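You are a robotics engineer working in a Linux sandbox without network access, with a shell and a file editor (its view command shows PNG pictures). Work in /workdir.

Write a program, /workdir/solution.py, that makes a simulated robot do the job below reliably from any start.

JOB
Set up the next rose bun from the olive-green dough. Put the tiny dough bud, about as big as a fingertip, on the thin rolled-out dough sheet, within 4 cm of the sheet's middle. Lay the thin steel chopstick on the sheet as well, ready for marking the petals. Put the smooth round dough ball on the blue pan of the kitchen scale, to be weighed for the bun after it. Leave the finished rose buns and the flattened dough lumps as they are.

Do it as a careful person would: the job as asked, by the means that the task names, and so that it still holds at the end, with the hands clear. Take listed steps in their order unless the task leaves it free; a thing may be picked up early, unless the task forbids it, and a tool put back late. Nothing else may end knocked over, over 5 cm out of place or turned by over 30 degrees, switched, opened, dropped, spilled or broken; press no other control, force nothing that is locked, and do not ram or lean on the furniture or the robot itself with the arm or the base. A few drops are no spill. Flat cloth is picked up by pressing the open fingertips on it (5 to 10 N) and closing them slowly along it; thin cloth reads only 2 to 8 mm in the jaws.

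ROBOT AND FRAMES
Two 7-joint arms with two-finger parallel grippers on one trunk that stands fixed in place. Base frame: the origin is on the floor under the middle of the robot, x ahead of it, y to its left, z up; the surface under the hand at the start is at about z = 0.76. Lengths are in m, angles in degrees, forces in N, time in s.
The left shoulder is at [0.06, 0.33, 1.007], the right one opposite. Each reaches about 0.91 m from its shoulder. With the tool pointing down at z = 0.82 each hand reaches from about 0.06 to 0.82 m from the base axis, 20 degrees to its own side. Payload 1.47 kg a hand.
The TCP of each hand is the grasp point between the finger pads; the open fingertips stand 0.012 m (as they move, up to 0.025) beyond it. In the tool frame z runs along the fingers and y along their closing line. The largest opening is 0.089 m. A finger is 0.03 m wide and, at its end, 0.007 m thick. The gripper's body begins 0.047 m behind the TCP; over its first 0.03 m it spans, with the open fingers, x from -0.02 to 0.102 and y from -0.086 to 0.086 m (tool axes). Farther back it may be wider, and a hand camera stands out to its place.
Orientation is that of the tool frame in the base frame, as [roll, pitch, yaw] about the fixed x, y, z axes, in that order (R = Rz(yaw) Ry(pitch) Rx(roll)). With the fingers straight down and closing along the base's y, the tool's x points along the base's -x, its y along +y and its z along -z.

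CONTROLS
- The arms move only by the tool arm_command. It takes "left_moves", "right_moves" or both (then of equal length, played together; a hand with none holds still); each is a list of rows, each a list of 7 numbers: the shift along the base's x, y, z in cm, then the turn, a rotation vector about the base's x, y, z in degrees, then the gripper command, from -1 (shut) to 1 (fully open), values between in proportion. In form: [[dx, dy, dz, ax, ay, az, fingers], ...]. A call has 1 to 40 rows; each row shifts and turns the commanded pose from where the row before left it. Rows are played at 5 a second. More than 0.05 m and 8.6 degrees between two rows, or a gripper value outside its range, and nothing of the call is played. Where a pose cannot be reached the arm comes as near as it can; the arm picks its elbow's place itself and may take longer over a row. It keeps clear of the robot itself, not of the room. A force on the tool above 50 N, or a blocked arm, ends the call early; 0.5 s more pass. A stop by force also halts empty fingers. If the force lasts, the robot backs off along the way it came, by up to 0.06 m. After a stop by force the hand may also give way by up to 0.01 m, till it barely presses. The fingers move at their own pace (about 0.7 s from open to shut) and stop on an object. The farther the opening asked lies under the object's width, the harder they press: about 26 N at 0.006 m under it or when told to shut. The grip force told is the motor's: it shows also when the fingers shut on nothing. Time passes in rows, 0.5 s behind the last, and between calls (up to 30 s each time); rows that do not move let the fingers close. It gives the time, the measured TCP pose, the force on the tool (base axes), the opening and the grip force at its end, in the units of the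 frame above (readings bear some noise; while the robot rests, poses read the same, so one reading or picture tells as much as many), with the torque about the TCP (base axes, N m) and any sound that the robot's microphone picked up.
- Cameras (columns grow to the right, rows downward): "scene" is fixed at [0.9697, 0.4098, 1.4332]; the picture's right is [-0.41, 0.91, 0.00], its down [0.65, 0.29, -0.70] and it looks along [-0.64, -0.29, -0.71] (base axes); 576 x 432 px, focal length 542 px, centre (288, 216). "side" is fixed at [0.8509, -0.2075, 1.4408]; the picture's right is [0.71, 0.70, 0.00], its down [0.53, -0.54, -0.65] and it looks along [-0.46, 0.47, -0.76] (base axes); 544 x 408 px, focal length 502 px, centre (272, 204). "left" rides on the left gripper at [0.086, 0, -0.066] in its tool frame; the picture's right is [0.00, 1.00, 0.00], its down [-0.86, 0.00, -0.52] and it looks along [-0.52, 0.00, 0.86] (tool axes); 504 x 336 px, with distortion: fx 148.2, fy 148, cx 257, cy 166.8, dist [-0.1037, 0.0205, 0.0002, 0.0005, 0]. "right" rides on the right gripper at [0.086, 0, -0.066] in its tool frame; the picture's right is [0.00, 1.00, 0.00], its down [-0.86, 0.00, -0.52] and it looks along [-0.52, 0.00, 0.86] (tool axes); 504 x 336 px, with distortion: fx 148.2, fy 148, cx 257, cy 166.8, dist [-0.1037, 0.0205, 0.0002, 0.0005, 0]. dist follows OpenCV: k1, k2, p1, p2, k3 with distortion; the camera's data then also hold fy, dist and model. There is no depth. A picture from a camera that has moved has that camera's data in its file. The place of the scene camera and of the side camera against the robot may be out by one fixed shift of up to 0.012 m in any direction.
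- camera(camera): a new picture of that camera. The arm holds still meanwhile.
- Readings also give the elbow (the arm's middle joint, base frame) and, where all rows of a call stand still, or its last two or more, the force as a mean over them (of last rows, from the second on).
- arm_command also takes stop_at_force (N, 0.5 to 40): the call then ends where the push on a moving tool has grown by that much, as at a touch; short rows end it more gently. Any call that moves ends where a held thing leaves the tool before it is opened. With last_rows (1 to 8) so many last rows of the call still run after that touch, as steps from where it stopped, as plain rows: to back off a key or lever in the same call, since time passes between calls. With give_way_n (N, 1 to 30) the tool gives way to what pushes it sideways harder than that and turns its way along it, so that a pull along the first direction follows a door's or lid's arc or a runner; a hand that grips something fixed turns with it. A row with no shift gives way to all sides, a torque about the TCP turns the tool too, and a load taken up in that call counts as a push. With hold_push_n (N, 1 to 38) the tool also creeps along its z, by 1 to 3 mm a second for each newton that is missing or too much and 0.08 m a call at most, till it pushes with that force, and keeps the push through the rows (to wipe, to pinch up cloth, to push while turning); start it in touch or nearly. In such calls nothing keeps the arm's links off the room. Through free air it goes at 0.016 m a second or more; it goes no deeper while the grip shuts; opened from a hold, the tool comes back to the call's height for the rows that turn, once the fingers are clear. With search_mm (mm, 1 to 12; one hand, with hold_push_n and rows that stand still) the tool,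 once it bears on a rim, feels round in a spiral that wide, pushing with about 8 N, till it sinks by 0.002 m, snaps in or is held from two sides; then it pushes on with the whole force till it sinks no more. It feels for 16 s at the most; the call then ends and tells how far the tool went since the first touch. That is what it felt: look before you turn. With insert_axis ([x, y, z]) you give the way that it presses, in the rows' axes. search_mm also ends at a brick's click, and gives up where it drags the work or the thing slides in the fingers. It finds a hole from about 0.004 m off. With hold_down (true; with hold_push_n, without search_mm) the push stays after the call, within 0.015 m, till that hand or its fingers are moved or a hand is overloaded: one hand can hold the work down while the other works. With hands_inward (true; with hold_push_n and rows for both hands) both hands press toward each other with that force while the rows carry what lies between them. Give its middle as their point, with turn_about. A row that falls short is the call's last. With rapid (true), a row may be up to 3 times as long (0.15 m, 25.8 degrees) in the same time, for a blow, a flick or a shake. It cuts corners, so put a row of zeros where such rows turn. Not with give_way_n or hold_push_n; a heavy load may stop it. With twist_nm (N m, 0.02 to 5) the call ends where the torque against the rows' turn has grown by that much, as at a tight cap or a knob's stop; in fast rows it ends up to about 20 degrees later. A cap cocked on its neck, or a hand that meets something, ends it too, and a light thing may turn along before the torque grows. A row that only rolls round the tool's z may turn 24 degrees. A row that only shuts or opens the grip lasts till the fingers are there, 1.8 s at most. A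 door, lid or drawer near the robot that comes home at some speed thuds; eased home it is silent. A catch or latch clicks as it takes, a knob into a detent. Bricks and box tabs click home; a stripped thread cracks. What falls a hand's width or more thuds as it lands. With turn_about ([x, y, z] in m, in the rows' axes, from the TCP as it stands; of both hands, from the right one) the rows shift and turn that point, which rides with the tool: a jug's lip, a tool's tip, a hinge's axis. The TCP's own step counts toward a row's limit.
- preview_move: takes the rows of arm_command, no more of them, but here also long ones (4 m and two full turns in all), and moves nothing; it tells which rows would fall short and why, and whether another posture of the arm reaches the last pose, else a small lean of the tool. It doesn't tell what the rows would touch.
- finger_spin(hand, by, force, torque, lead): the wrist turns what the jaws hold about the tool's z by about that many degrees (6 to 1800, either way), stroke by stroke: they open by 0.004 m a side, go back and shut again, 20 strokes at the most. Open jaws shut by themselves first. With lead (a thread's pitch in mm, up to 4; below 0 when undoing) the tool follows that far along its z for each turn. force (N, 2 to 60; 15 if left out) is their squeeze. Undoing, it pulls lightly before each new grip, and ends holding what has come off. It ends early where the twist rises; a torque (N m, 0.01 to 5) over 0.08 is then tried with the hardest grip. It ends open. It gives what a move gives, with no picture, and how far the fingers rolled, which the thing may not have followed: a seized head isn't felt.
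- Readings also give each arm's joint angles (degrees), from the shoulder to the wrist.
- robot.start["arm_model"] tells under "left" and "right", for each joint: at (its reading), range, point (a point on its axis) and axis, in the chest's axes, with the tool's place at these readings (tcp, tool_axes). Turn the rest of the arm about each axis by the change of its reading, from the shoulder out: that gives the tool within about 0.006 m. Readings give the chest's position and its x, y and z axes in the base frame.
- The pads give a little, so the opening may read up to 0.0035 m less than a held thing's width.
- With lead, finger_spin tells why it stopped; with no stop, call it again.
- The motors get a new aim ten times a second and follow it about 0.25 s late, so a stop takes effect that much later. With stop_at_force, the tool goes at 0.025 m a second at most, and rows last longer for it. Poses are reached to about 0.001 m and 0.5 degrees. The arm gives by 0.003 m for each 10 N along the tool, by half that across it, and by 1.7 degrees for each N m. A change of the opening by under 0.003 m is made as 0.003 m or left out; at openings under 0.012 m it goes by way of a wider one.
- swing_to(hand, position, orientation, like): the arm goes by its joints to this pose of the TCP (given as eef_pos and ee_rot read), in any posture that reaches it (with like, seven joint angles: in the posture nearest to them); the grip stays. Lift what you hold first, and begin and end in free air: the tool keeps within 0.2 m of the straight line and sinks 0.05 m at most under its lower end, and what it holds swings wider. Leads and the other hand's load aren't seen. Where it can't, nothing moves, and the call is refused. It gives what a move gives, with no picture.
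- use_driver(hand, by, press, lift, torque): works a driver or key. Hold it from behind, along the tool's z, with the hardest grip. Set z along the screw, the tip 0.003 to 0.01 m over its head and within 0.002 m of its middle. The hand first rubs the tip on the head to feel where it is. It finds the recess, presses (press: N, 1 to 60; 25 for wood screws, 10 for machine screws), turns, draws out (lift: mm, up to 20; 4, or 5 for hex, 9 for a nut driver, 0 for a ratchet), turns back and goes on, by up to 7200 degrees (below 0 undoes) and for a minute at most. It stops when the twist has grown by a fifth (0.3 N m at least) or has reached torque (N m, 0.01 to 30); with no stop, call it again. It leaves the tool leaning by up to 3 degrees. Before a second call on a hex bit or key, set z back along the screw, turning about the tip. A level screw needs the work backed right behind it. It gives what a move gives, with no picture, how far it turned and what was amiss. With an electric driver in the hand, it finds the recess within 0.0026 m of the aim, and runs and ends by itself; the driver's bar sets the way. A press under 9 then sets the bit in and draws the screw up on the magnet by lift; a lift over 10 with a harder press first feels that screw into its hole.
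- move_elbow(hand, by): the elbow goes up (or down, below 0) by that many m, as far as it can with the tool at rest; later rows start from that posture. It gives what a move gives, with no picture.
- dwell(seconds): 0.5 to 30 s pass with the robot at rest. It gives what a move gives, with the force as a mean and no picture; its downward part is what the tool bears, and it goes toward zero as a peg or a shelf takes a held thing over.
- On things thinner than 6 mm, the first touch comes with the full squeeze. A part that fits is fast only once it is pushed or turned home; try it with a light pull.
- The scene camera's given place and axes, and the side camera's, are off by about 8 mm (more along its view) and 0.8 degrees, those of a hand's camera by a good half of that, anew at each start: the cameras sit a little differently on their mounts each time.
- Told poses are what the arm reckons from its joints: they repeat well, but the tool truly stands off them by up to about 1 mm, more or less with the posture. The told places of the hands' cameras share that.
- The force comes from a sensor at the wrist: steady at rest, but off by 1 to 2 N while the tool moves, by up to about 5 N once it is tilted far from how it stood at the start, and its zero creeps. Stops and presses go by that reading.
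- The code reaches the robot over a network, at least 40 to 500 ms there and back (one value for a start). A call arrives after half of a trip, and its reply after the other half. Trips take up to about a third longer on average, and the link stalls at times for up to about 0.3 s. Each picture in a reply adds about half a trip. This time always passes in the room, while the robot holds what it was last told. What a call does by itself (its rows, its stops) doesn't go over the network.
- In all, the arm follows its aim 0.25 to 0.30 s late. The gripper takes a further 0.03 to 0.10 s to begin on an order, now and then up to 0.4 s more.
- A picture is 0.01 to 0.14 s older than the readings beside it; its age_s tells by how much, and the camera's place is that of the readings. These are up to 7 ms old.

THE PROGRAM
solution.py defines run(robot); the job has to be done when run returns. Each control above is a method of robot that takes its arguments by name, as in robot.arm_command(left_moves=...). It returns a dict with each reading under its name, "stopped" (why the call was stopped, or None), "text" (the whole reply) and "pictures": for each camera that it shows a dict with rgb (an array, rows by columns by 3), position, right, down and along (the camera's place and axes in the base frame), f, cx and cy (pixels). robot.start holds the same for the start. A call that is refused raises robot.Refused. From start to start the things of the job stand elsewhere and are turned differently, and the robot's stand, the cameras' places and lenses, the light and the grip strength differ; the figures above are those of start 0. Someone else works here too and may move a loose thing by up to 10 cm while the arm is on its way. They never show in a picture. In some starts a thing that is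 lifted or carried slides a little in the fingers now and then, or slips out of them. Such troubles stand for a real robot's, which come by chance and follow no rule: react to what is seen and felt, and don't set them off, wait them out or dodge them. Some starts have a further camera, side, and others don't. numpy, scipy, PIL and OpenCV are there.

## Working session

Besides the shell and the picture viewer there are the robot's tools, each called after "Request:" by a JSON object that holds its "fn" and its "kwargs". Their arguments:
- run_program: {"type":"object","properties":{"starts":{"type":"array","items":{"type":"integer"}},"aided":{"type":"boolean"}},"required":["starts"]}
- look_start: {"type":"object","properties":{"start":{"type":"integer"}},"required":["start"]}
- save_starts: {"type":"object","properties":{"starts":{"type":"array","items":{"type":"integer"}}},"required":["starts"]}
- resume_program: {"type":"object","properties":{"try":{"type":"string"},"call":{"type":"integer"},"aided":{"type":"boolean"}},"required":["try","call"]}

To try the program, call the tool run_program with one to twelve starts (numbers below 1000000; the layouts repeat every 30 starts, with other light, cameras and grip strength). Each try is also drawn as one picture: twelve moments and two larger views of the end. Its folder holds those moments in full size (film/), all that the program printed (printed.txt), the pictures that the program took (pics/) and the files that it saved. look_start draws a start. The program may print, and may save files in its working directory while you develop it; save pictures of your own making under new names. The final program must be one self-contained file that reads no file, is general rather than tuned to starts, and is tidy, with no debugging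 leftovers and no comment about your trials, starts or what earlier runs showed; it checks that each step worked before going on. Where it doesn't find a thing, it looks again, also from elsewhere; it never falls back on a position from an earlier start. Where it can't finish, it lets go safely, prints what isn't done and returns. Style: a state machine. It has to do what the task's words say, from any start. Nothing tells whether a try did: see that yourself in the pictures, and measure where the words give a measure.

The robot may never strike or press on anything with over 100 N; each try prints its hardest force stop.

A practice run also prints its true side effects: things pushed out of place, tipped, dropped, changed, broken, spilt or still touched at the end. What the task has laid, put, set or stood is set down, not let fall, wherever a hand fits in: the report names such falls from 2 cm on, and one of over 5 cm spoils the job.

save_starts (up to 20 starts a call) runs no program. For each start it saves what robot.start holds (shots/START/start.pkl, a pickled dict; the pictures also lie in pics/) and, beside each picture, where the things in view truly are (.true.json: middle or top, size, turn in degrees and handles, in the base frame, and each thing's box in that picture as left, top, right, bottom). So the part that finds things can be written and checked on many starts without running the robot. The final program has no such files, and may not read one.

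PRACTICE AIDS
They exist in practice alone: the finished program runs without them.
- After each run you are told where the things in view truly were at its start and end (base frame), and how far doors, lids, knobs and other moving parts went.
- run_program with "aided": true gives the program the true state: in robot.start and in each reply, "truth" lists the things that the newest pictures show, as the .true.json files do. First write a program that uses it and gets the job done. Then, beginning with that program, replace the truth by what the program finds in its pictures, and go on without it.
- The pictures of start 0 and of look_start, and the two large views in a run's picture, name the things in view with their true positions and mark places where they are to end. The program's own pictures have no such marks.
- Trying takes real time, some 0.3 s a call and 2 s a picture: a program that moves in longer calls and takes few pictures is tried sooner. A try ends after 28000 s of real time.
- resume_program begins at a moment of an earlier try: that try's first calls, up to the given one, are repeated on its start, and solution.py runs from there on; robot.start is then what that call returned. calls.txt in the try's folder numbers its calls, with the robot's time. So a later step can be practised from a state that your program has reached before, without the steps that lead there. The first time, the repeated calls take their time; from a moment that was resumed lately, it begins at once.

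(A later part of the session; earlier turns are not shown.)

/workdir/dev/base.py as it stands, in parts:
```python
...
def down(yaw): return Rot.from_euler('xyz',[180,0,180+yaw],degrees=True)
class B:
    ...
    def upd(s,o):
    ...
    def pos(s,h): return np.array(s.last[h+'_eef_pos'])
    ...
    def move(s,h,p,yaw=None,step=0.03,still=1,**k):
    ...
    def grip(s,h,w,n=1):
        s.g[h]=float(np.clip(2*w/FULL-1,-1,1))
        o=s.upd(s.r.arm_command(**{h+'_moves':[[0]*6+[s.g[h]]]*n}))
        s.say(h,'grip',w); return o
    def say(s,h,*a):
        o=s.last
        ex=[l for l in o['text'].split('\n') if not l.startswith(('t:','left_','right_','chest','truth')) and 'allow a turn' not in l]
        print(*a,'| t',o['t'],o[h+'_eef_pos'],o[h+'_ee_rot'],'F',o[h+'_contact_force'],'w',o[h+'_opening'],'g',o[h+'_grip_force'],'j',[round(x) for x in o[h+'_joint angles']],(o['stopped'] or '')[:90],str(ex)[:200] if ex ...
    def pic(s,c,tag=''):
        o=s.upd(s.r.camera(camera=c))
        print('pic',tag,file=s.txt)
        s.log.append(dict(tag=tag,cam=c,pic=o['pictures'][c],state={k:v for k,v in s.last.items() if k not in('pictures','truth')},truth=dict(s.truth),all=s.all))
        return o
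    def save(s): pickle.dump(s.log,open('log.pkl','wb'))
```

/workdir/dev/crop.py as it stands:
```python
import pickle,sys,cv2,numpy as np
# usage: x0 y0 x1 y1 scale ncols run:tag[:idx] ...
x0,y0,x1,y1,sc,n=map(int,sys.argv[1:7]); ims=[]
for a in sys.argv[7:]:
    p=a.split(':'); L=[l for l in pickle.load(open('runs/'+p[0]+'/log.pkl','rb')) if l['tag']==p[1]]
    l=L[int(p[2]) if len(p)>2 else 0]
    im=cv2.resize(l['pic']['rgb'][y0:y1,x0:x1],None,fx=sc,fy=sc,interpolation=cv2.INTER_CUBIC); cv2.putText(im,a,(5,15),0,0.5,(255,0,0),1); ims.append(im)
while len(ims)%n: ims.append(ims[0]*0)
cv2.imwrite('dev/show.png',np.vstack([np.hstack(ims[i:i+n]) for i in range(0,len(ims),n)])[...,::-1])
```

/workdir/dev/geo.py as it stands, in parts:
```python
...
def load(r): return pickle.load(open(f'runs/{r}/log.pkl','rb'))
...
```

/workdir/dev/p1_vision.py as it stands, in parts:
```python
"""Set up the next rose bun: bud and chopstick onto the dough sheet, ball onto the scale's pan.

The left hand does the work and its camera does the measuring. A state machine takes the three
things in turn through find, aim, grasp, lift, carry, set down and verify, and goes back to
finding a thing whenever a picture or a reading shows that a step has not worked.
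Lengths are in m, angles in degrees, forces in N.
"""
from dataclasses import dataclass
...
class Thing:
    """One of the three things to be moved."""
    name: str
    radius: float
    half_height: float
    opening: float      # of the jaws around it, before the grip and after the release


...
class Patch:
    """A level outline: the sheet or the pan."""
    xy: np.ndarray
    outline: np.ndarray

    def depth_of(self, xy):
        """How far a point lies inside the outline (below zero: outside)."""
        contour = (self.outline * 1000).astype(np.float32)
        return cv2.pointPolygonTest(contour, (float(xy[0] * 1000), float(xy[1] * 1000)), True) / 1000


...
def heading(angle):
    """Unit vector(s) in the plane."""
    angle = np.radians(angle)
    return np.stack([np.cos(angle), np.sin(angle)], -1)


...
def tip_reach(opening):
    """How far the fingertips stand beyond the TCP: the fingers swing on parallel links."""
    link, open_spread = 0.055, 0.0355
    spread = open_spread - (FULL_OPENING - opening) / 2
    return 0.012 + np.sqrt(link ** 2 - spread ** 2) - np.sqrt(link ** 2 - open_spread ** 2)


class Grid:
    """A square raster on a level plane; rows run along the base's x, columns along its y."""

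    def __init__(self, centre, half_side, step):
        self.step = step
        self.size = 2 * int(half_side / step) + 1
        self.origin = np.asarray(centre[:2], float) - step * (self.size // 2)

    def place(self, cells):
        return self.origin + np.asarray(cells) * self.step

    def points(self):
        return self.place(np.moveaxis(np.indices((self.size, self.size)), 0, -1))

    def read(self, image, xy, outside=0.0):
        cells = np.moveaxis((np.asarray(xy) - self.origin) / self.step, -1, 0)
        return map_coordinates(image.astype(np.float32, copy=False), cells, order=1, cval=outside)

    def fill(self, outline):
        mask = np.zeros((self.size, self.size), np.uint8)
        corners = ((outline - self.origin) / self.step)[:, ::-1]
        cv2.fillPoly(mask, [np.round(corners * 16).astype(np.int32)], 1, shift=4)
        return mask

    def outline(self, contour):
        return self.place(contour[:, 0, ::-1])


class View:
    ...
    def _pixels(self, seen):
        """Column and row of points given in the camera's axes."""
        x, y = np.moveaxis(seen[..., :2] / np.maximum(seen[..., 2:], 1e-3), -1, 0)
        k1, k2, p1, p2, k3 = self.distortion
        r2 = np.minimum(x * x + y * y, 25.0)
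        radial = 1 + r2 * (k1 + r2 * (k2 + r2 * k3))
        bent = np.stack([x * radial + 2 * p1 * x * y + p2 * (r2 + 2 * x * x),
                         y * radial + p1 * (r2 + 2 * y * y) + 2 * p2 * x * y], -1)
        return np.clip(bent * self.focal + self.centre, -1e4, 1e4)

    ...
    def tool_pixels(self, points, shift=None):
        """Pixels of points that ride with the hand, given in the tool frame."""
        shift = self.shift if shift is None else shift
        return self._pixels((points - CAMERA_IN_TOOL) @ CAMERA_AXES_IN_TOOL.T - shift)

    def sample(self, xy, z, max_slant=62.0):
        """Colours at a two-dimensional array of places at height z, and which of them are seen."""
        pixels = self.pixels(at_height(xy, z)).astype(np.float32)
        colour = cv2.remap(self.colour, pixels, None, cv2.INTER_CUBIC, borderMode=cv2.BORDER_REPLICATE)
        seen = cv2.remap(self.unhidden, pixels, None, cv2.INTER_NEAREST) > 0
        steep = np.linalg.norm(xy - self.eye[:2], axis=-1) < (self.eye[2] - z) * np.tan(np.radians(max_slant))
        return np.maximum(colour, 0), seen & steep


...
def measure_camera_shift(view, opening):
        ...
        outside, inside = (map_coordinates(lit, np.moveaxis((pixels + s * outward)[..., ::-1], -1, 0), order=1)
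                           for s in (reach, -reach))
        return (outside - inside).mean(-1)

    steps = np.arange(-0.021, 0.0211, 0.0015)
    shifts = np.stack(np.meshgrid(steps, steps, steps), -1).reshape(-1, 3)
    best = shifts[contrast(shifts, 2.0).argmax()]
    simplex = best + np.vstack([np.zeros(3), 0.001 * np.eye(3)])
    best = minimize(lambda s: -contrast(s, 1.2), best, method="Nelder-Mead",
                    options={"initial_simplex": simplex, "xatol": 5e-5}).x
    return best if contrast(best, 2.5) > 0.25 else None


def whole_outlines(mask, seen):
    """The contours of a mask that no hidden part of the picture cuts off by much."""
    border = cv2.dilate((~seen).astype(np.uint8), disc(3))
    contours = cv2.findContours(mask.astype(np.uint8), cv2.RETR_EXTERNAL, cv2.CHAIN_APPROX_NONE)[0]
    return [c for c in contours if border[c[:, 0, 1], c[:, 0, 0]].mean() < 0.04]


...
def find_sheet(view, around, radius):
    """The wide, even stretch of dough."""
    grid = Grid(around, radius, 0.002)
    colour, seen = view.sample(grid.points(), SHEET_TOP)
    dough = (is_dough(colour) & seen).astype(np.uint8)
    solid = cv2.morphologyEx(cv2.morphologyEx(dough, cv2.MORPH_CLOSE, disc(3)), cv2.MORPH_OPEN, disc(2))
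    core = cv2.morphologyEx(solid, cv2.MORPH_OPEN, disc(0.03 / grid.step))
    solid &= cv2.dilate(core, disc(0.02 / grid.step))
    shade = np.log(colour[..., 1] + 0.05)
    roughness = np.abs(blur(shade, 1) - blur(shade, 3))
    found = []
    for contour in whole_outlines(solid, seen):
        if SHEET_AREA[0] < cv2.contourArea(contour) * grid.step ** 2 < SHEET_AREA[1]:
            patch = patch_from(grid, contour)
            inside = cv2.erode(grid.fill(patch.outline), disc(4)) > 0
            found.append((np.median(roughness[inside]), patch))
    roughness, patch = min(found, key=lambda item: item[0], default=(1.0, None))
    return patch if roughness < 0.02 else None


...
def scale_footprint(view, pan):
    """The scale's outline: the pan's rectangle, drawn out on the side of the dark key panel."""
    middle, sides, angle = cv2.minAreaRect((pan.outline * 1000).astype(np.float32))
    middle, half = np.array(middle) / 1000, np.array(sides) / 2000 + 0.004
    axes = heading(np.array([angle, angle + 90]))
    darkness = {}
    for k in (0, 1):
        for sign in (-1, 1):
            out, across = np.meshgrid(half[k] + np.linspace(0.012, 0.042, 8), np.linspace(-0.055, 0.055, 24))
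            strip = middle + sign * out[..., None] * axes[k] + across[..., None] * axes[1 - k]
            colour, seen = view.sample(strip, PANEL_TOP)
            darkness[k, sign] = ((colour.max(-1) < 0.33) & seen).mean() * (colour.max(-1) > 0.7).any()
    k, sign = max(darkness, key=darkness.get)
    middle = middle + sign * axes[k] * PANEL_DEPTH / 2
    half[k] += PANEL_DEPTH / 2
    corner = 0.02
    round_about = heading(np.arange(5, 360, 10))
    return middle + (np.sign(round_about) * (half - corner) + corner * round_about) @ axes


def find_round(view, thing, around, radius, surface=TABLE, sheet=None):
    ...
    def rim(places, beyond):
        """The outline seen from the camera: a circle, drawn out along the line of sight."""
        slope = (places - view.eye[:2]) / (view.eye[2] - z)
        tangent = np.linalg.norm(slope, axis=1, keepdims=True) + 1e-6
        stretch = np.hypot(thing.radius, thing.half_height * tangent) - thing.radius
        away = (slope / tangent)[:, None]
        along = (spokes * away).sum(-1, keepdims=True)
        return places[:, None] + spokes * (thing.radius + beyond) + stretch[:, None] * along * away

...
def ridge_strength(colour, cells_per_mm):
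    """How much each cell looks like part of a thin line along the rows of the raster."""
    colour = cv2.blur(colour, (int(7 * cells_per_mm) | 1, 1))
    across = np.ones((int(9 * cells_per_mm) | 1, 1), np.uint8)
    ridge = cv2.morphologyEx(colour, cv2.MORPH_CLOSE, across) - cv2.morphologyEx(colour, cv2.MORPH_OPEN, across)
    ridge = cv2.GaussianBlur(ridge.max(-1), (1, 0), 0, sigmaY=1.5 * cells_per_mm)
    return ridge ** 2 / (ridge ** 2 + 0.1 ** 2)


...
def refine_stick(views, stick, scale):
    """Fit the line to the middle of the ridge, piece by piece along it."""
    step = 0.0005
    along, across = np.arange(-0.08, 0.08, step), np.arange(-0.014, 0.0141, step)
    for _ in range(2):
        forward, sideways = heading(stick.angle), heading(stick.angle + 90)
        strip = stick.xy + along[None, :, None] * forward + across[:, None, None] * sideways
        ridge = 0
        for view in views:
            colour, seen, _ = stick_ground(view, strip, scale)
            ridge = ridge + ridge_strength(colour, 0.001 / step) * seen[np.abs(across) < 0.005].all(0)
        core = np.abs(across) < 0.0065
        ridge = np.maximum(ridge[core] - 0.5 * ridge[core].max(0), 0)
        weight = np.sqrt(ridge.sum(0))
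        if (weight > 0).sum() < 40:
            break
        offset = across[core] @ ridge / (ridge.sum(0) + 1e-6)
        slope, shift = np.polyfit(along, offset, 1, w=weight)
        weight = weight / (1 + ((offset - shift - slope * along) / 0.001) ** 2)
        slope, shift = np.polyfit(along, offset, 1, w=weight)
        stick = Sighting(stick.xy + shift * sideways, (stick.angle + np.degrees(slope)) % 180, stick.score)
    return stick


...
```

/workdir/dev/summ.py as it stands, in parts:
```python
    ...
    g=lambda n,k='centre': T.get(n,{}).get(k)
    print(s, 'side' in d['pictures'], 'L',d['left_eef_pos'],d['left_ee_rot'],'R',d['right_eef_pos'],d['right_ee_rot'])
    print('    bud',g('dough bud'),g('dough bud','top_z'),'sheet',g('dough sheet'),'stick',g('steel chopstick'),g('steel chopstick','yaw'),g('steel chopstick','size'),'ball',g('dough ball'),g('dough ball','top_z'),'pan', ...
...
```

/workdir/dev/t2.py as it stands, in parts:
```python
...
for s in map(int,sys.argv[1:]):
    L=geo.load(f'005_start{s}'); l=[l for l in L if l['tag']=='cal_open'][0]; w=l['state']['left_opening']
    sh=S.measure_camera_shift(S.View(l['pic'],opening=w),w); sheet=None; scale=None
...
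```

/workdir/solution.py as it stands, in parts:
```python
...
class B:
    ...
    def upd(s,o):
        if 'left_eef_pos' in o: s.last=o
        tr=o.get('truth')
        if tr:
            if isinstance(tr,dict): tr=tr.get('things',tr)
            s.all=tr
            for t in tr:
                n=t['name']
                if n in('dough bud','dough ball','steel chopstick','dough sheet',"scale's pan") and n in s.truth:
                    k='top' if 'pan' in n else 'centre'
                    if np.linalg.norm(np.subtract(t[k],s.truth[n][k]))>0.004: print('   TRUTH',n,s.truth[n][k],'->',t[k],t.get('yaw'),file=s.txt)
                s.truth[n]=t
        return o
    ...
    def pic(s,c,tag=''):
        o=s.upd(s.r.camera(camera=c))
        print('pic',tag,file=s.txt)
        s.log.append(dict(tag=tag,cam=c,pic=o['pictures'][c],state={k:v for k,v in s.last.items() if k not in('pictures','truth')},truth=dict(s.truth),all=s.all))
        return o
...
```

```bash
cd /workdir && cp dev/base.py solution.py && cat >> solution.py <<'E'
def run(robot):
    b=B(robot); h='left'; Y=180
    T=lambda n:np.array(b.truth[n]['centre'])
    b.move('right',[0.30,-0.32,1.10],0)
    p=[0.45,0.2,1.0]
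    o=b.upd(robot.swing_to(hand=h,position=p,orientation=[180,0,0],like=[20,-20,0,120,0,75,20])); b.cmd[h]=(np.array(p),down(180))
    b.pic(h,'high')
    b.grip(h,0.03,2)
    def rep(n,tag):
        for k in range(3): b.upd(robot.dwell(seconds=0.5)); b.say(h,'dwell')
        b.pic(h,tag); print(b.truth[n],file=b.txt)
    c=T('dough bud'); b.move(h,[c[0],c[1],0.84],Y,still=2); b.pic(h,'bud84'); c=T('dough bud')
    b.move(h,[c[0],c[1],0.791],Y,still=0)
    b.move(h,[c[0],c[1],0.780],Y,step=0.002,stop_at_force=2.5,still=0)
    z0=b.pos(h)[2]
    b.move(h,[c[0],c[1],z0+0.0015],Y)
    for w in (0.0195,0.016,0.0125,0.009): b.grip(h,w,2)
    b.move(h,[c[0],c[1],z0+0.013],Y,step=0.01); rep('dough bud','budlift')
    sh=T('dough sheet')
    b.move(h,[sh[0]-0.01,sh[1],z0+0.013],Y,step=0.02,stop_at_force=4); rep('dough bud','budover')
    b.grip(h,0.0055,2); rep('dough bud','budhard')
    b.move(h,[sh[0]-0.01,sh[1],z0+0.0035],Y,step=0.003,stop_at_force=2)
    b.grip(h,0.016,4); b.grip(h,0.024,4)
    b.move(h,b.cmd[h][0]+[0,0,0.05],Y,step=0.01); rep('dough bud','budput')
    for w in (0.0125,0.009,0.0055): b.grip(h,w,2)
    b.pic(h,'empty')
    b.grip(h,0.058,2)
    c=T('dough ball'); b.move(h,[c[0],c[1],0.84],Y,still=2); b.pic(h,'ball84'); c=T('dough ball')
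    b.move(h,[c[0],c[1],0.788],Y,step=0.004,stop_at_force=4)
    for w in (0.046,0.042,0.038,0.034): b.grip(h,w,2)
    b.move(h,[c[0],c[1],0.832],step=0.01); rep('dough ball','balllift')
    p=b.truth["scale's pan"]['top']; o=b.move(h,[p[0],p[1],0.832],step=0.02,stop_at_force=4); rep('dough ball','ballover')
    b.grip(h,0.030,2); rep('dough ball','ballhard')
    b.move(h,[p[0],p[1],0.821],step=0.002,stop_at_force=2,still=0)
    b.grip(h,0.06,2)
    b.move(h,b.cmd[h][0]+[0,0,0.07],step=0.015); rep('dough ball','ballput')
    b.save(); b.txt.close()
E
python - <<'E'
import json,glob
z=set()
for f in glob.glob('/workdir/shots/*/pics/*.true.json'):
    for t in json.load(open(f))['things']:
        if t['name'] in("scale's pan",'dough sheet','steel chopstick'): z.add((t['name'],t.get('centre',t.get('top'))[2]))
print(z)
E
```

```text
{("scale's pan", 0.795), ('steel chopstick', 0.763), ('dough sheet', 0.761)}
```

Request:
{"fn": "run_program", "kwargs": {"starts": [3,8,10], "aided": true}}

```text
start 3: the program ran to its end; ended at 118 s after 70 calls; force stops 0; side effects: none; picture: runs/006_start3/film.png
truly, at the start (base frame, m): dough bud middle [0.34, 0.08, 0.765]; dough sheet middle [0.431, 0.178, 0.761], its own corners [[0.382, 0.229, 0.761], [0.394, 0.119, 0.761], [0.499, 0.152, 0.761], [0.467, 0.241, 0.761]], 100% lying open; steel chopstick middle [0.603, 0.011, 0.763], turned 90.0 degrees; dough ball middle [0.54, 0.1, 0.774]; scale's pan top [0.447, -0.033, 0.795], turned -89.0 degrees; kitchen scale middle [0.42, -0.037, 0.777], turned -90.0 degrees; scale's TARE key middle [0.357, -0.061, 0.781], slid to -0.0 (shut 0.0, open 0.002); scale's ON key middle [0.359, -0.086, 0.781], slid to -0.0 (shut 0.0, open 0.002); fresh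 rose bun middle [0.476, 0.422, 0.771]; fresh rose bun middle [0.49, 0.348, 0.771]; dough crumb middle [0.577, -0.114, 0.762], turned -90.0 degrees; fresh rose bun middle [0.415, 0.352, 0.77]; fresh rose bun middle [0.395, 0.424, 0.771]; paper liner middle [0.475, 0.418, 0.76], its own corners [[0.447, 0.447, 0.76], [0.445, 0.388, 0.76], [0.504, 0.389, 0.76], [0.504, 0.447, 0.76]], 100% lying open; fresh rose bun middle [0.551, 0.349, 0.772]; paper liner middle [0.493, 0.347, 0.76], its own corners [[0.463, 0.376, 0.76], [0.465, 0.318, 0.76], [0.522, 0.318, 0.761], [0.521, 0.375, 0.76]], 100% lying open
truly, at the end (base frame, m): dough bud middle [0.417, 0.173, 0.766]; dough sheet middle [0.431, 0.178, 0.761], its own corners [[0.382, 0.229, 0.761], [0.394, 0.119, 0.761], [0.499, 0.152, 0.761], [0.467, 0.241, 0.761]], 100% lying open; steel chopstick middle [0.603, 0.011, 0.763], turned 90.0 degrees; dough ball middle [0.447, -0.034, 0.81]; scale's pan top [0.447, -0.033, 0.795], turned -89.0 degrees; kitchen scale middle [0.42, -0.037, 0.777], turned -90.0 degrees; scale's TARE key middle [0.357, -0.061, 0.781], slid to -0.0 (shut 0.0, open 0.002); scale's ON key middle [0.359, -0.086, 0.781], slid to -0.0 (shut 0.0, open 0.002); dough crumb middle [0.577, -0.114, 0.762], turned -90.0 degrees; dough piece middle [0.687, 0.042, 0.769]; fresh rose bun middle [0.573, 0.187, 0.772]; paper liner middle [0.697, -0.097, 0.764], its own corners [[0.66, -0.06, 0.764], [0.661, -0.134, 0.764], [0.733, -0.133, 0.764], [0.733, -0.061, 0.764]], 100% lying open; paper liner middle [0.573, 0.19, 0.76], its own corners [[0.543, 0.22, 0.76], [0.544, 0.161, 0.76], [0.602, 0.161, 0.76], [0.602, 0.219, 0.76]], 100% lying open; paper liner middle [0.699, -0.1, 0.764], its own corners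 [[0.66, -0.061, 0.764], [0.659, -0.141, 0.764], [0.738, -0.14, 0.764], [0.738, -0.061, 0.764]], 100% lying open; jar lid middle [0.702, -0.1, 0.775], turned -90.0 degrees; paper liner middle [0.705, -0.1, 0.765], its own corners [[0.676, -0.071, 0.765], [0.676, -0.129, 0.765], [0.735, -0.13, 0.765], [0.735, -0.071, 0.765]], 100% lying open
truly, parts that move: scale's TARE key slides from 0 (shut) to 2 (open) mm: -0 at the start, -0 to -0 on the way, -0 at the end; scale's ON key slides from 0 (shut) to 2 (open) mm: -0 at the start, -0 to -0 on the way, -0 at the end

start 8: the program ran to its end; ended at 120 s after 70 calls; force stops 0; side effects: none; picture: runs/006_start8/film.png
truly, at the start (base frame, m): dough bud middle [0.34, 0.08, 0.765]; dough sheet middle [0.431, 0.179, 0.761], its own corners [[0.382, 0.229, 0.761], [0.394, 0.119, 0.761], [0.499, 0.152, 0.761], [0.467, 0.241, 0.761]], 100% lying open; steel chopstick middle [0.587, 0.055, 0.763], turned 98.0 degrees; dough ball middle [0.54, 0.1, 0.774]; scale's pan top [0.447, -0.032, 0.795], turned -88.0 degrees; fresh rose bun middle [0.476, 0.422, 0.771]; fresh rose bun middle [0.49, 0.348, 0.771]; fresh rose bun middle [0.558, 0.424, 0.771]; fresh rose bun middle [0.551, 0.349, 0.772]; paper liner middle [0.475, 0.418, 0.76], its own corners [[0.447, 0.447, 0.76], [0.445, 0.388, 0.76], [0.504, 0.39, 0.76], [0.504, 0.447, 0.76]], 100% lying open; paper liner middle [0.493, 0.347, 0.76], its own corners [[0.463, 0.376, 0.76], [0.465, 0.318, 0.76], [0.522, 0.318, 0.761], [0.521, 0.375, 0.76]], 100% lying open; paper liner middle [0.556, 0.416, 0.76], its own corners [[0.527, 0.445, 0.76], [0.527, 0.387, 0.76], [0.585, 0.387, 0.76], [0.585, 0.445, 0.76]], 100% lying open; fresh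 rose bun middle [0.414, 0.352, 0.77]; paper liner middle [0.551, 0.346, 0.76], its own corners [[0.522, 0.375, 0.76], [0.522, 0.317, 0.76], [0.58, 0.317, 0.76], [0.58, 0.375, 0.76]], 100% lying open; fresh rose bun middle [0.395, 0.424, 0.771]; kitchen scale middle [0.42, -0.037, 0.777], turned -90.0 degrees
truly, at the end (base frame, m): dough bud middle [0.416, 0.201, 0.765]; dough sheet middle [0.431, 0.179, 0.761], its own corners [[0.382, 0.229, 0.761], [0.394, 0.119, 0.761], [0.499, 0.152, 0.761], [0.467, 0.241, 0.761]], 100% lying open; steel chopstick middle [0.587, 0.055, 0.763], turned 98.0 degrees; dough ball middle [0.447, -0.033, 0.809]; scale's pan top [0.447, -0.033, 0.795], turned -89.0 degrees; kitchen scale middle [0.42, -0.037, 0.777], turned -90.0 degrees; scale's TARE key middle [0.357, -0.061, 0.781], slid to -0.0 (shut 0.0, open 0.002); scale's ON key middle [0.359, -0.086, 0.781], slid to -0.0 (shut 0.0, open 0.002); dough crumb middle [0.577, -0.114, 0.762], turned -90.0 degrees; dough piece middle [0.687, 0.042, 0.769]; fresh rose bun middle [0.573, 0.187, 0.772]; paper liner middle [0.697, -0.097, 0.764], its own corners [[0.66, -0.06, 0.764], [0.661, -0.134, 0.764], [0.733, -0.133, 0.764], [0.733, -0.061, 0.764]], 100% lying open; paper liner middle [0.573, 0.19, 0.76], its own corners [[0.543, 0.22, 0.76], [0.544, 0.161, 0.76], [0.602, 0.161, 0.76], [0.602, 0.219, 0.76]], 100% lying open; paper liner middle [0.699, -0.1, 0.764], its own corners [[0.66, -0.061, 0.764], [0.659, -0.14, 0.764], [0.739, -0.139, 0.764], [0.738, -0.061, 0.764]], 100% lying open; jar lid middle [0.702, -0.1, 0.775], turned -90.0 degrees; paper liner middle [0.705, -0.1, 0.765], its own corners [[0.676, -0.071, 0.765], [0.676, -0.129, 0.765], [0.735, -0.13, 0.765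], [0.735, -0.07, 0.765]], 100% lying open
truly, parts that move: scale's TARE key slides from 0 (shut) to 2 (open) mm: -0 at the start, -0 to -0 on the way, -0 at the end; scale's ON key slides from 0 (shut) to 2 (open) mm: -0 at the start, -0 to -0 on the way, -0 at the end

start 10: the program ran to its end; ended at 89 s after 70 calls; force stops 0; side effects: none; picture: runs/006_start10/film.png
truly, at the start (base frame, m): dough bud middle [0.44, 0.13, 0.765]; dough sheet middle [0.531, 0.229, 0.761], its own corners [[0.482, 0.279, 0.761], [0.494, 0.169, 0.761], [0.599, 0.202, 0.761], [0.567, 0.291, 0.761]], 100% lying open; steel chopstick middle [0.693, 0.112, 0.763], turned -95.0 degrees; dough ball middle [0.64, 0.15, 0.774]; scale's pan top [0.547, 0.018, 0.795], turned -88.0 degrees; fresh rose bun middle [0.495, 0.474, 0.771]; paper liner middle [0.498, 0.473, 0.76], its own corners [[0.468, 0.502, 0.76], [0.469, 0.444, 0.76], [0.527, 0.443, 0.76], [0.526, 0.501, 0.76]], 100% lying open; fresh rose bun middle [0.514, 0.402, 0.77]; paper liner middle [0.511, 0.406, 0.76], its own corners [[0.482, 0.435, 0.76], [0.481, 0.377, 0.76], [0.54, 0.378, 0.76], [0.54, 0.436, 0.76]], 100% lying open; fresh rose bun middle [0.576, 0.472, 0.771]; scale's ON key middle [0.459, -0.036, 0.781], slid to -0.0 (shut 0.0, open 0.002); scale's TARE key middle [0.457, -0.011, 0.781], slid to -0.0 (shut 0.0, open 0.002); paper liner middle [0.575, 0.468, 0.76], its own corners [[0.547, 0.497, 0.76], [0.545, 0.438, 0.76], [0.604, 0.44, 0.76], [0.604, 0.497, 0.76]], 100% lying open; fresh rose bun middle [0.59, 0.398, 0.771]; proved rose bun middle [0.329, 0.626, 0.791]; paper liner middle [0.593, 0.397, 0.76], its own corners [[0.563, 0.426, 0.76], [0.565, 0.368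, 0.76], [0.622, 0.368, 0.761], [0.621, 0.425, 0.76]], 100% lying open
truly, at the end (base frame, m): dough bud middle [0.511, 0.237, 0.764]; dough sheet middle [0.531, 0.229, 0.761], its own corners [[0.482, 0.279, 0.761], [0.494, 0.169, 0.761], [0.599, 0.202, 0.761], [0.567, 0.291, 0.761]], 100% lying open; steel chopstick middle [0.693, 0.112, 0.763], turned -95.0 degrees; dough ball middle [0.548, 0.018, 0.81]; scale's pan top [0.547, 0.017, 0.795], turned -89.0 degrees; kitchen scale middle [0.52, 0.013, 0.777], turned -90.0 degrees; scale's TARE key middle [0.457, -0.011, 0.781], slid to -0.0 (shut 0.0, open 0.002); scale's ON key middle [0.459, -0.036, 0.781], slid to -0.0 (shut 0.0, open 0.002); dough crumb middle [0.677, -0.064, 0.762], turned -90.0 degrees; dough piece middle [0.787, 0.092, 0.769]; fresh rose bun middle [0.673, 0.237, 0.772]; paper liner middle [0.673, 0.24, 0.76], its own corners [[0.643, 0.27, 0.76], [0.644, 0.211, 0.76], [0.702, 0.211, 0.76], [0.702, 0.269, 0.76]], 100% lying open; paper liner middle [0.797, -0.047, 0.764], its own corners [[0.76, -0.01, 0.764], [0.761, -0.084, 0.764], [0.833, -0.083, 0.764], [0.833, -0.011, 0.764]], 100% lying open; paper liner middle [0.799, -0.05, 0.764], its own corners [[0.76, -0.011, 0.764], [0.759, -0.09, 0.764], [0.839, -0.089, 0.764], [0.838, -0.011, 0.764]], 100% lying open; jar lid middle [0.802, -0.05, 0.775], turned -90.0 degrees; paper liner middle [0.805, -0.05, 0.765], its own corners [[0.776, -0.021, 0.765], [0.776, -0.079, 0.765], [0.835, -0.08, 0.765], [0.835, -0.02, 0.765]], 100% lying open
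truly, parts that move: scale's ON key slides from 0 (shut) to 2 (open) mm: -0 at the start, -0 to -0 on the way, -0 at the end; scale's TARE key slides from 0 (shut) to 2 (open) mm: -0 at the start, -0 to -0 on the way, -0 at the end
```

```bash
cd /workdir && for s in 3 8 10; do grep -e "^grip" -e "^dwell" -e "^pic" runs/006_start$s/trace.txt | sed -e 's/| t.* w / w /' -e 's/ j .*//' -e 's/^dwell//' | tr '\n' ';' | sed -e 's/pic/\npic/g'; echo; echo; done; python dev/crop.py 177 130 337 270 2 5 006_start3:budlift 006_start3:budover 006_start3:budput 006_start3:balllift 006_start3:ballover 006_start8:budlift 006_start8:budover 006_start8:budput 006_start8:balllift 006_start8:ballput 006_start10:budlift 006_start10:budover 006_start10:budput 006_start10:empty 006_start10:ballput
```

```text
pic high;grip 0.03  w 0.0297 g 0.0;
pic bud84;grip 0.0195  w 0.0196 g 0.0;grip 0.016  w 0.0156 g 0.1;grip 0.0125  w 0.0108 g 0.2;grip 0.009  w 0.0064 g 1.2;  w 0.0059 g 0.6;  w 0.0059 g 0.2;  w 0.0059 g 0.5;
pic budlift;  w 0.0059 g 0.4;  w 0.0059 g 0.4;  w 0.0059 g 0.4;
pic budover;grip 0.0055  w 0.0059 g 0.7;  w 0.0059 g 0.7;  w 0.0059 g 0.4;  w 0.0059 g 0.6;
pic budhard;grip 0.016  w 0.0161 g 0.1;grip 0.024  w 0.024 g 0.0;  w 0.024 g 0.1;  w 0.024 g 0.0;  w 0.024 g 0.0;
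pic budput;grip 0.0125  w 0.0121 g 0.1;grip 0.009  w 0.0097 g 0.1;grip 0.0055  w 0.0053 g 0.1;
pic empty;grip 0.058  w 0.0583 g 0.0;
pic ball84;grip 0.046  w 0.0464 g 0.1;grip 0.042  w 0.0425 g 0.4;grip 0.038  w 0.0361 g 0.9;grip 0.034  w 0.0337 g 1.0;  w 0.0332 g 0.6;  w 0.0332 g 0.4;  w 0.0332 g 0.5;
pic balllift;  w 0.0332 g 0.7;  w 0.0332 g 0.4;  w 0.0332 g 0.4;
pic ballover;grip 0.03  w 0.0288 g 1.8;  w 0.0288 g 0.6;  w 0.0288 g 0.6;  w 0.0288 g 0.7;
pic ballhard;grip 0.06  w 0.0596 g 0.0;  w 0.0596 g 0.0;  w 0.0596 g 0.1;  w 0.0596 g 0.1;
pic ballput;


pic high;grip 0.03  w 0.0297 g 0.0;
pic bud84;grip 0.0195  w 0.0196 g 0.0;grip 0.016  w 0.0156 g 0.0;grip 0.0125  w 0.0128 g 0.2;grip 0.009  w 0.0088 g 0.2;  w 0.0088 g 0.3;  w 0.0088 g 0.2;  w 0.0088 g 0.2;
pic budlift;  w 0.0088 g 0.6;  w 0.0088 g 0.1;  w 0.0088 g 0.3;
pic budover;grip 0.0055  w 0.0053 g 0.3;  w 0.0053 g 0.2;  w 0.0053 g 0.0;  w 0.0053 g 0.1;
pic budhard;grip 0.016  w 0.0165 g 0.0;grip 0.024  w 0.0244 g 0.1;  w 0.0244 g 0.0;  w 0.0244 g 0.0;  w 0.0244 g 0.0;
pic budput;grip 0.0125  w 0.0123 g 0.0;grip 0.009  w 0.0088 g 0.1;grip 0.0055  w 0.0059 g 0.0;
pic empty;grip 0.058  w 0.0583 g 0.1;
pic ball84;grip 0.046  w 0.0464 g 0.1;grip 0.042  w 0.0429 g 0.7;grip 0.038  w 0.0381 g 0.9;grip 0.034  w 0.0341 g 1.1;  w 0.0341 g 0.4;  w 0.0341 g 0.7;  w 0.0341 g 0.5;
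pic balllift;  w 0.0341 g 0.4;  w 0.0341 g 0.1;  w 0.0341 g 0.8;
pic ballover;grip 0.03  w 0.0304 g 0.9;  w 0.0304 g 0.9;  w 0.0304 g 1.0;  w 0.0304 g 0.5;
pic ballhard;grip 0.06  w 0.0605 g 0.1;  w 0.0605 g 0.0;  w 0.0605 g 0.2;  w 0.0605 g 0.1;
pic ballput;


pic high;grip 0.03  w 0.0304 g 0.2;
pic bud84;grip 0.0195  w 0.0192 g 0.0;grip 0.016  w 0.0164 g 0.1;grip 0.0125  w 0.0124 g 0.2;grip 0.009  w 0.0092 g 0.4;  w 0.0088 g 0.1;  w 0.0088 g 0.2;  w 0.0088 g 0.1;
pic budlift;  w 0.0088 g 0.2;  w 0.0088 g 0.0;  w 0.0088 g 0.3;
pic budover;grip 0.0055  w 0.0032 g 3.5;  w 0.006 g 0.0;  w 0.0052 g 0.1;  w 0.0052 g 0.1;
pic budhard;grip 0.016  w 0.016 g 0.0;grip 0.024  w 0.024 g 0.0;  w 0.024 g 0.0;  w 0.024 g 0.1;  w 0.024 g 0.0;
pic budput;grip 0.0125  w 0.012 g 0.0;grip 0.009  w 0.0088 g 0.0;grip 0.0055  w 0.006 g 0.1;
pic empty;grip 0.058  w 0.0584 g 0.1;
pic ball84;grip 0.046  w 0.0464 g 0.1;grip 0.042  w 0.0424 g 0.7;grip 0.038  w 0.0376 g 0.2;grip 0.034  w 0.034 g 1.1;  w 0.0336 g 0.7;  w 0.0336 g 0.4;  w 0.0336 g 0.5;
pic balllift;  w 0.0336 g 0.3;  w 0.0336 g 0.9;  w 0.0336 g 0.5;
pic ballover;grip 0.03  w 0.0292 g 1.4;  w 0.0292 g 1.1;  w 0.0292 g 1.1;  w 0.0292 g 0.9;
pic ballhard;grip 0.06  w 0.06 g 0.1;  w 0.06 g 0.0;  w 0.06 g 0.0;  w 0.06 g 0.1;
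pic ballput;
```

View /workdir/dev/show.png

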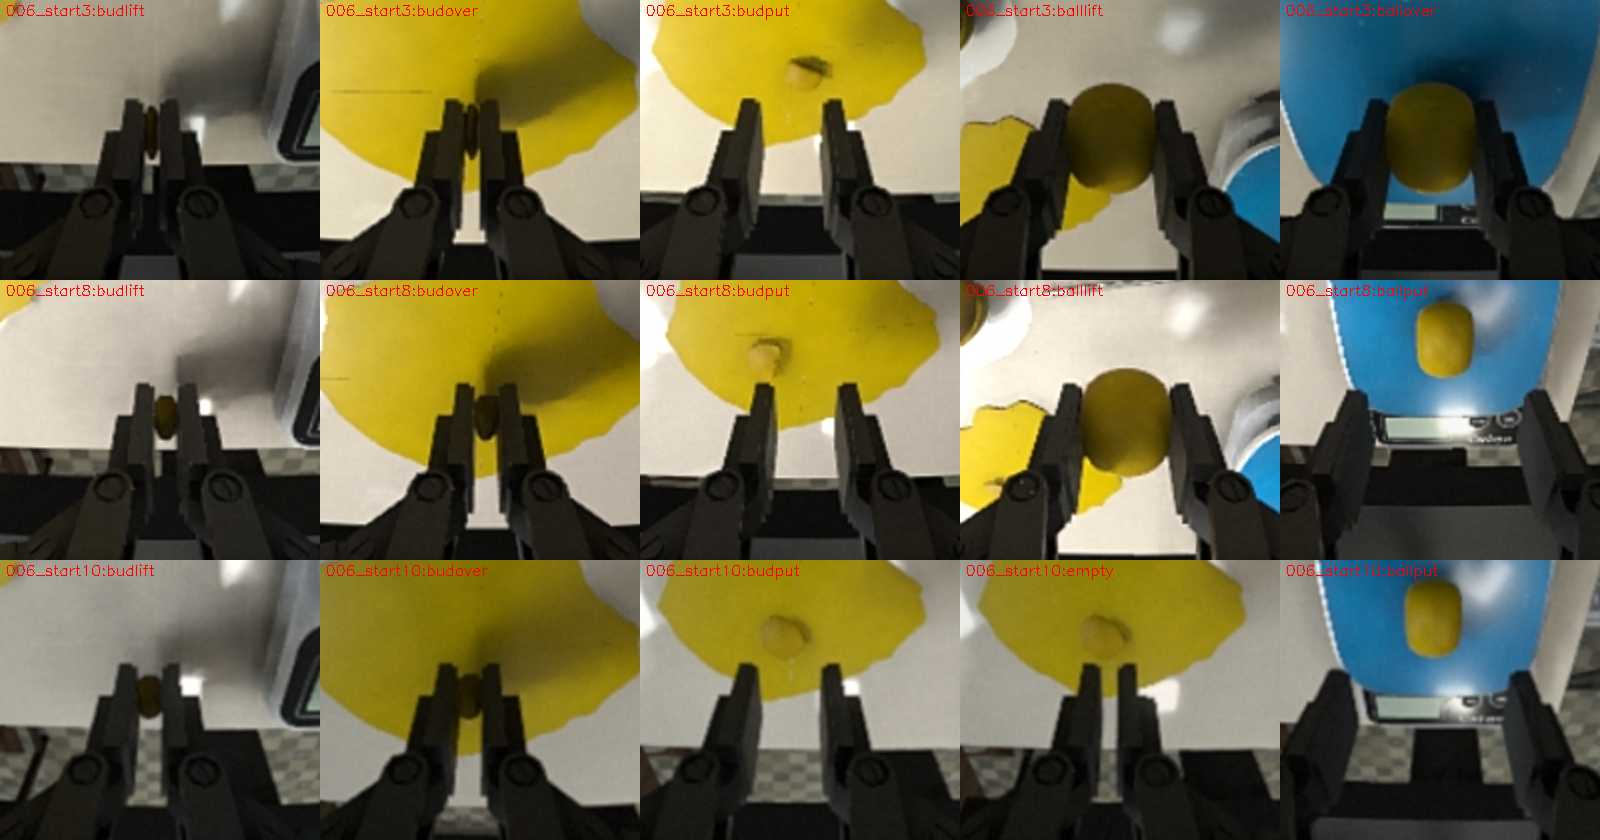

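```bash
cd /workdir && cat > dev/main.py <<'E'
"""Set up the next rose bun: bud and chopstick onto the dough sheet, ball onto the scale's pan.

The left hand does the work and its camera does the measuring. A state machine takes the three
things in turn through find, aim, grasp, lift, carry and set down. After each of them, and whenever
a picture or a reading shows that a step has not worked, it surveys the table anew and goes on
with the first thing that is not in its place. Lengths are in m, angles in degrees, forces in N.
"""
from collections import Counter
from dataclasses import dataclass, replace
from enum import Enum, auto

import cv2
import numpy as np
from scipy.ndimage import map_coordinates
from scipy.optimize import minimize
from scipy.spatial.transform import Rotation

# The table and what is on it.
TABLE = 0.76
SHEET_TOP = TABLE + 0.002
PAN_TOP = TABLE + 0.035
PANEL_TOP = TABLE + 0.023
PANEL_DEPTH = 0.055
SHEET_AREA = (0.009, 0.022)
PAN_SIDES = (0.115, 0.165)
STICK_LENGTH = 0.171

# The hand. Its poses are given for the tip, the point between the ends of the shut fingers.
FULL_OPENING = 0.0887
TIP_IN_TOOL = np.array([0.0, 0.0, 0.025])
FINGER_HALF_WIDTH = 0.015
FINGER_THICKNESS = 0.0145
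TIP_THICKNESS = 0.006
TIP_ROUNDING = 0.0047
CAMERA_IN_TOOL = np.array([0.086, 0.0, -0.066])
CAMERA_AXES_IN_TOOL = np.array([[0.0, 1.0, 0.0], [-0.8564, 0.0, -0.5163], [-0.5163, 0.0, 0.8564]])

# The arms. A yaw of 0 puts the hand's camera on the far side of the fingers.
SHOULDER = np.array([0.06, 0.33])
UPRIGHT_REACH = 0.69
WRIST_TO_TIP = 0.272
MAX_LEAN = 30.0
YAW_RANGE = (-150.0, 105.0)
READY_POSITION = (0.45, 0.2, 1.0)
READY_POSTURE = (20, -20, 0, 120, 0, 75, 20)
RIGHT_HAND_PARK = np.array([0.30, -0.32, 1.10])

# Heights of the tip.
WIDE_VIEW = TABLE + 0.215
OVERVIEW = TABLE + 0.135
CLOSE_VIEW = TABLE + 0.09
AIM_ABOVE = 0.055
LOW_CARRY = 0.015
HIGH_CARRY = 0.044

# Where to look from: over the table as a whole, and about a place on it.
WIDE_LOOKOUTS = np.array([(0.45, 0.2), (0.45, 0.0), (0.58, 0.1), (0.33, 0.1), (0.55, 0.35), (0.45, -0.18)])
NEAR_LOOKOUTS = np.array([(-0.03, 0.02), (0.1, -0.04), (0.1, 0.1), (-0.07, -0.1), (-0.07, 0.14),
                          (0.04, -0.18), (0.04, 0.24), (0.17, 0.03)])

BUD_LIMIT = 0.033       # from the sheet's middle: the job's 4 cm less what a picture may be out by
MAX_ATTEMPTS = 7


@dataclass(frozen=True)
class Thing:
    """One of the three things to be moved."""
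    name: str
    goal: str
    radius: float
    half_height: float
    opening: float      # of the jaws around it, before the grip and after the release
    grip: float         # opening that holds it; dough keeps any shape that it is squeezed to
    tip_gap: float      # how far the hand rises after touching down beside it


BUD = Thing("dough bud", "the middle of the dough sheet", 0.0068, 0.006, 0.028, 0.0118, 0.0015)
STICK = Thing("chopstick", "the dough sheet", 0.003, 0.003, 0.015, 0.0, -0.001)
BALL = Thing("dough ball", "the scale's pan", 0.0215, 0.015, 0.058, 0.039, 0.006)
THINGS = (BUD, STICK, BALL)


@dataclass
class Sighting:
    """Where a thing lies, and on what height; angle is the chopstick's direction."""
    xy: np.ndarray
    surface: float
    score: float
    angle: float = 0.0


@dataclass
class Grasp:
    """A pose of the hand at a thing, whose middle lies offset from the tip towards the camera."""
    xy: np.ndarray
    yaw: float
    offset: float = 0.0


@dataclass
class Patch:
    """A level outline: the sheet or the pan."""
    xy: np.ndarray
    outline: np.ndarray

    def depth_of(self, xy):
        """How far a point lies inside the outline (below zero: outside)."""
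        contour = (self.outline * 1000).astype(np.float32)
        return cv2.pointPolygonTest(contour, (float(xy[0] * 1000), float(xy[1] * 1000)), True) / 1000


@dataclass
class Scale:
    """The kitchen scale: its pan, and the outline of its whole body."""
    pan: Patch
    footprint: np.ndarray


# ---------------------------------------------------------------- geometry

def heading(angle):
    """Unit vector(s) in the plane."""
    angle = np.radians(angle)
    return np.stack([np.cos(angle), np.sin(angle)], -1)


def at_height(xy, z):
    xy = np.asarray(xy, float)
    return np.concatenate([xy, np.full(xy.shape[:-1] + (1,), z)], -1)


def distance(a, b):
    return float(np.linalg.norm(np.subtract(a, b)))


def line_turn(start, end):
    """The shortest turn from one undirected line to another."""
    return (end - start + 90) % 180 - 90


def disc(radius):
    size = 2 * int(round(radius)) + 1
    return cv2.getStructuringElement(cv2.MORPH_ELLIPSE, (size, size))


def blur(image, sigma):
    return cv2.GaussianBlur(image.astype(np.float32), (0, 0), sigma)


def tip_reach(opening):
    """How far the fingertips stand beyond the TCP: the fingers swing on parallel links."""
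    link, open_spread = 0.055, 0.0355
    spread = open_spread - (FULL_OPENING - opening) / 2
    return 0.012 + np.sqrt(link ** 2 - spread ** 2) - np.sqrt(link ** 2 - open_spread ** 2)


def pointing_down(yaw):
    return Rotation.from_euler("xyz", [180, 0, yaw], degrees=True)


def lean_to_reach(xy):
    """The outward lean of the hand, as a rotation vector, that brings a far place within reach."""
    outward = np.asarray(xy) - SHOULDER
    far = np.linalg.norm(outward)
    lean = np.degrees(np.arcsin(np.clip((far - UPRIGHT_REACH) / WRIST_TO_TIP, 0, 1)))
    return min(lean, MAX_LEAN) * np.array([outward[1], -outward[0], 0]) / far


class Grid:
    """A square raster on a level plane; rows run along the base's x, columns along its y."""

    def __init__(self, centre, half_side, step):
        self.step = step
        self.size = 2 * int(half_side / step) + 1
        self.origin = np.asarray(centre[:2], float) - step * (self.size // 2)

    def place(self, cells):
        return self.origin + np.asarray(cells) * self.step

    def points(self):
        return self.place(np.moveaxis(np.indices((self.size, self.size)), 0, -1))

    def read(self, image, xy):
        cells = np.moveaxis((np.asarray(xy) - self.origin) / self.step, -1, 0)
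        return map_coordinates(image.astype(np.float32, copy=False), cells, order=1)

    def fill(self, outline):
        mask = np.zeros((self.size, self.size), np.uint8)
        corners = ((outline - self.origin) / self.step)[:, ::-1]
        cv2.fillPoly(mask, [np.round(corners * 16).astype(np.int32)], 1, shift=4)
        return mask

    def patch(self, contour):
        moments = cv2.moments(contour)
        middle = np.array([moments["m01"], moments["m10"]]) / moments["m00"]
        return Patch(self.place(middle), self.place(contour[:, 0, ::-1]))


class View:
    """A picture of the hand's camera, its colours scaled so that the pale table is about (1, 1, 1).

    shift corrects the camera's place (in its own axes); opening tells where the fingers hide the room.
    """

    def __init__(self, picture, shift, opening):
        u, _, vt = np.linalg.svd(np.array([picture[k] for k in ("right", "down", "along")], float))
        self.axes = u @ vt
        self.shift = np.asarray(shift, float)
        self.opening = opening
        self.eye = np.asarray(picture["position"], float) + self.shift @ self.axes
        self.focal = np.array([picture["f"], picture.get("fy", picture["f"])])
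        self.centre = np.array([picture["cx"], picture["cy"]]) - 0.5
        self.distortion = picture.get("dist", np.zeros(5))
        rgb = np.asarray(picture["rgb"], np.float32)
        self.unhidden = self._beside_hand(rgb.shape[:2])
        brightest = rgb.max(-1)
        pale = (rgb.min(-1) > 0.7 * brightest) & (brightest < 250) & (self.unhidden > 0)
        pale &= brightest > 0.6 * np.percentile(brightest[pale], 90)
        self.colour = rgb / np.median(rgb[pale], axis=0)

    def _beside_hand(self, shape):
        mask = np.ones(shape, np.uint8)
        tip = tip_reach(self.opening)
        inner, outer = self.opening / 2 - 0.002, self.opening / 2 + FINGER_THICKNESS + 0.002
        for side in (-1, 1):
            finger = [(-0.018, 0.018), (side * inner, side * outer), (tip - 0.06, tip)]
            links = [(-0.018, 0.018), (side * inner, side * (outer + 0.04)), (-0.06, tip - 0.05)]
            for box in (finger, links):
                points = np.stack(np.meshgrid(*[np.linspace(*span, 4) for span in box]), -1)
                pixels = self.tool_pixels(points.reshape(-1, 3)).astype(np.int32)
                cv2.fillConvexPoly(mask, cv2.convexHull(pixels), 0)
        body_row = self.tool_pixels(np.array([0.02, 0.0, -0.04]))[1]
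        mask[int(body_row):] = 0
        return mask

    def _pixels(self, seen):
        """Column and row of points given in the camera's axes."""
        x, y = np.moveaxis(seen[..., :2] / np.maximum(seen[..., 2:], 1e-3), -1, 0)
        k1, k2, p1, p2, k3 = self.distortion
        r2 = np.minimum(x * x + y * y, 25.0)
        radial = 1 + r2 * (k1 + r2 * (k2 + r2 * k3))
        bent = np.stack([x * radial + 2 * p1 * x * y + p2 * (r2 + 2 * x * x),
                         y * radial + p1 * (r2 + 2 * y * y) + 2 * p2 * x * y], -1)
        return np.clip(bent * self.focal + self.centre, -1e4, 1e4).astype(np.float32)

    def pixels(self, points):
        return self._pixels((points - self.eye) @ self.axes.T)

    def tool_pixels(self, points, shift=None):
        """Pixels of points that ride with the hand, given in the tool frame."""
        shift = self.shift if shift is None else shift
        return self._pixels((points - CAMERA_IN_TOOL) @ CAMERA_AXES_IN_TOOL.T - shift)

    def colour_at(self, pixels):
        return np.maximum(cv2.remap(self.colour, pixels, None, cv2.INTER_CUBIC, borderMode=cv2.BORDER_REPLICATE), 0)

    def sample(self, xy, z, max_slant=62.0):
        """Colours at a two-dimensional array of places at height z, and which of them are seen."""
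        pixels = self.pixels(at_height(xy, z))
        seen = cv2.remap(self.unhidden, pixels, None, cv2.INTER_NEAREST) > 0
        steep = np.linalg.norm(xy - self.eye[:2], axis=-1) < (self.eye[2] - z) * np.tan(np.radians(max_slant))
        return self.colour_at(pixels), seen & steep

    def footing(self):
        """The middle of the stretch of table that the picture shows well."""
        return self.eye[:2] + 0.6 * (self.eye[2] - TABLE) * self.axes[2, :2]


# ---------------------------------------------------------------- perception

def is_dough(colour):
    r, g, b = np.moveaxis(colour, -1, 0)
    return (b < 0.62 * g) & (g > 0.79 * r) & (g < 1.04 * r) & (g > 0.12)


def is_blue(colour):
    r, g, b = np.moveaxis(colour, -1, 0)
    return (r < 0.75 * b) & (b > 1.08 * g) & (g > r) & (b > 0.3)


def is_bare(colour):
    """Pale and of no strong colour, as the table is."""
    brightest = colour.max(-1)
    return (colour.min(-1) > 0.6 * brightest) & (brightest > 0.3)


def measure_camera_shift(view):
    """The camera's offset on its mount, from the dark fingers' outline; None if that is unclear."""
    tip, inner = tip_reach(view.opening) - TIP_ROUNDING, view.opening / 2
    edges = []
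    for side in (-1, 1):
        path = np.array([[FINGER_HALF_WIDTH, side * (inner + TIP_THICKNESS), tip - 0.007],
                         [FINGER_HALF_WIDTH, side * (inner + TIP_THICKNESS), tip],
                         [FINGER_HALF_WIDTH, side * inner, tip],
                         [-FINGER_HALF_WIDTH, side * inner, tip],
                         [-FINGER_HALF_WIDTH, side * inner, tip - 0.02]])
        for start, end in zip(path, path[1:]):
            run_x, run_y = view.tool_pixels(end) - view.tool_pixels(start)
            outward = side * np.array([-run_y, run_x]) / np.hypot(run_x, run_y)
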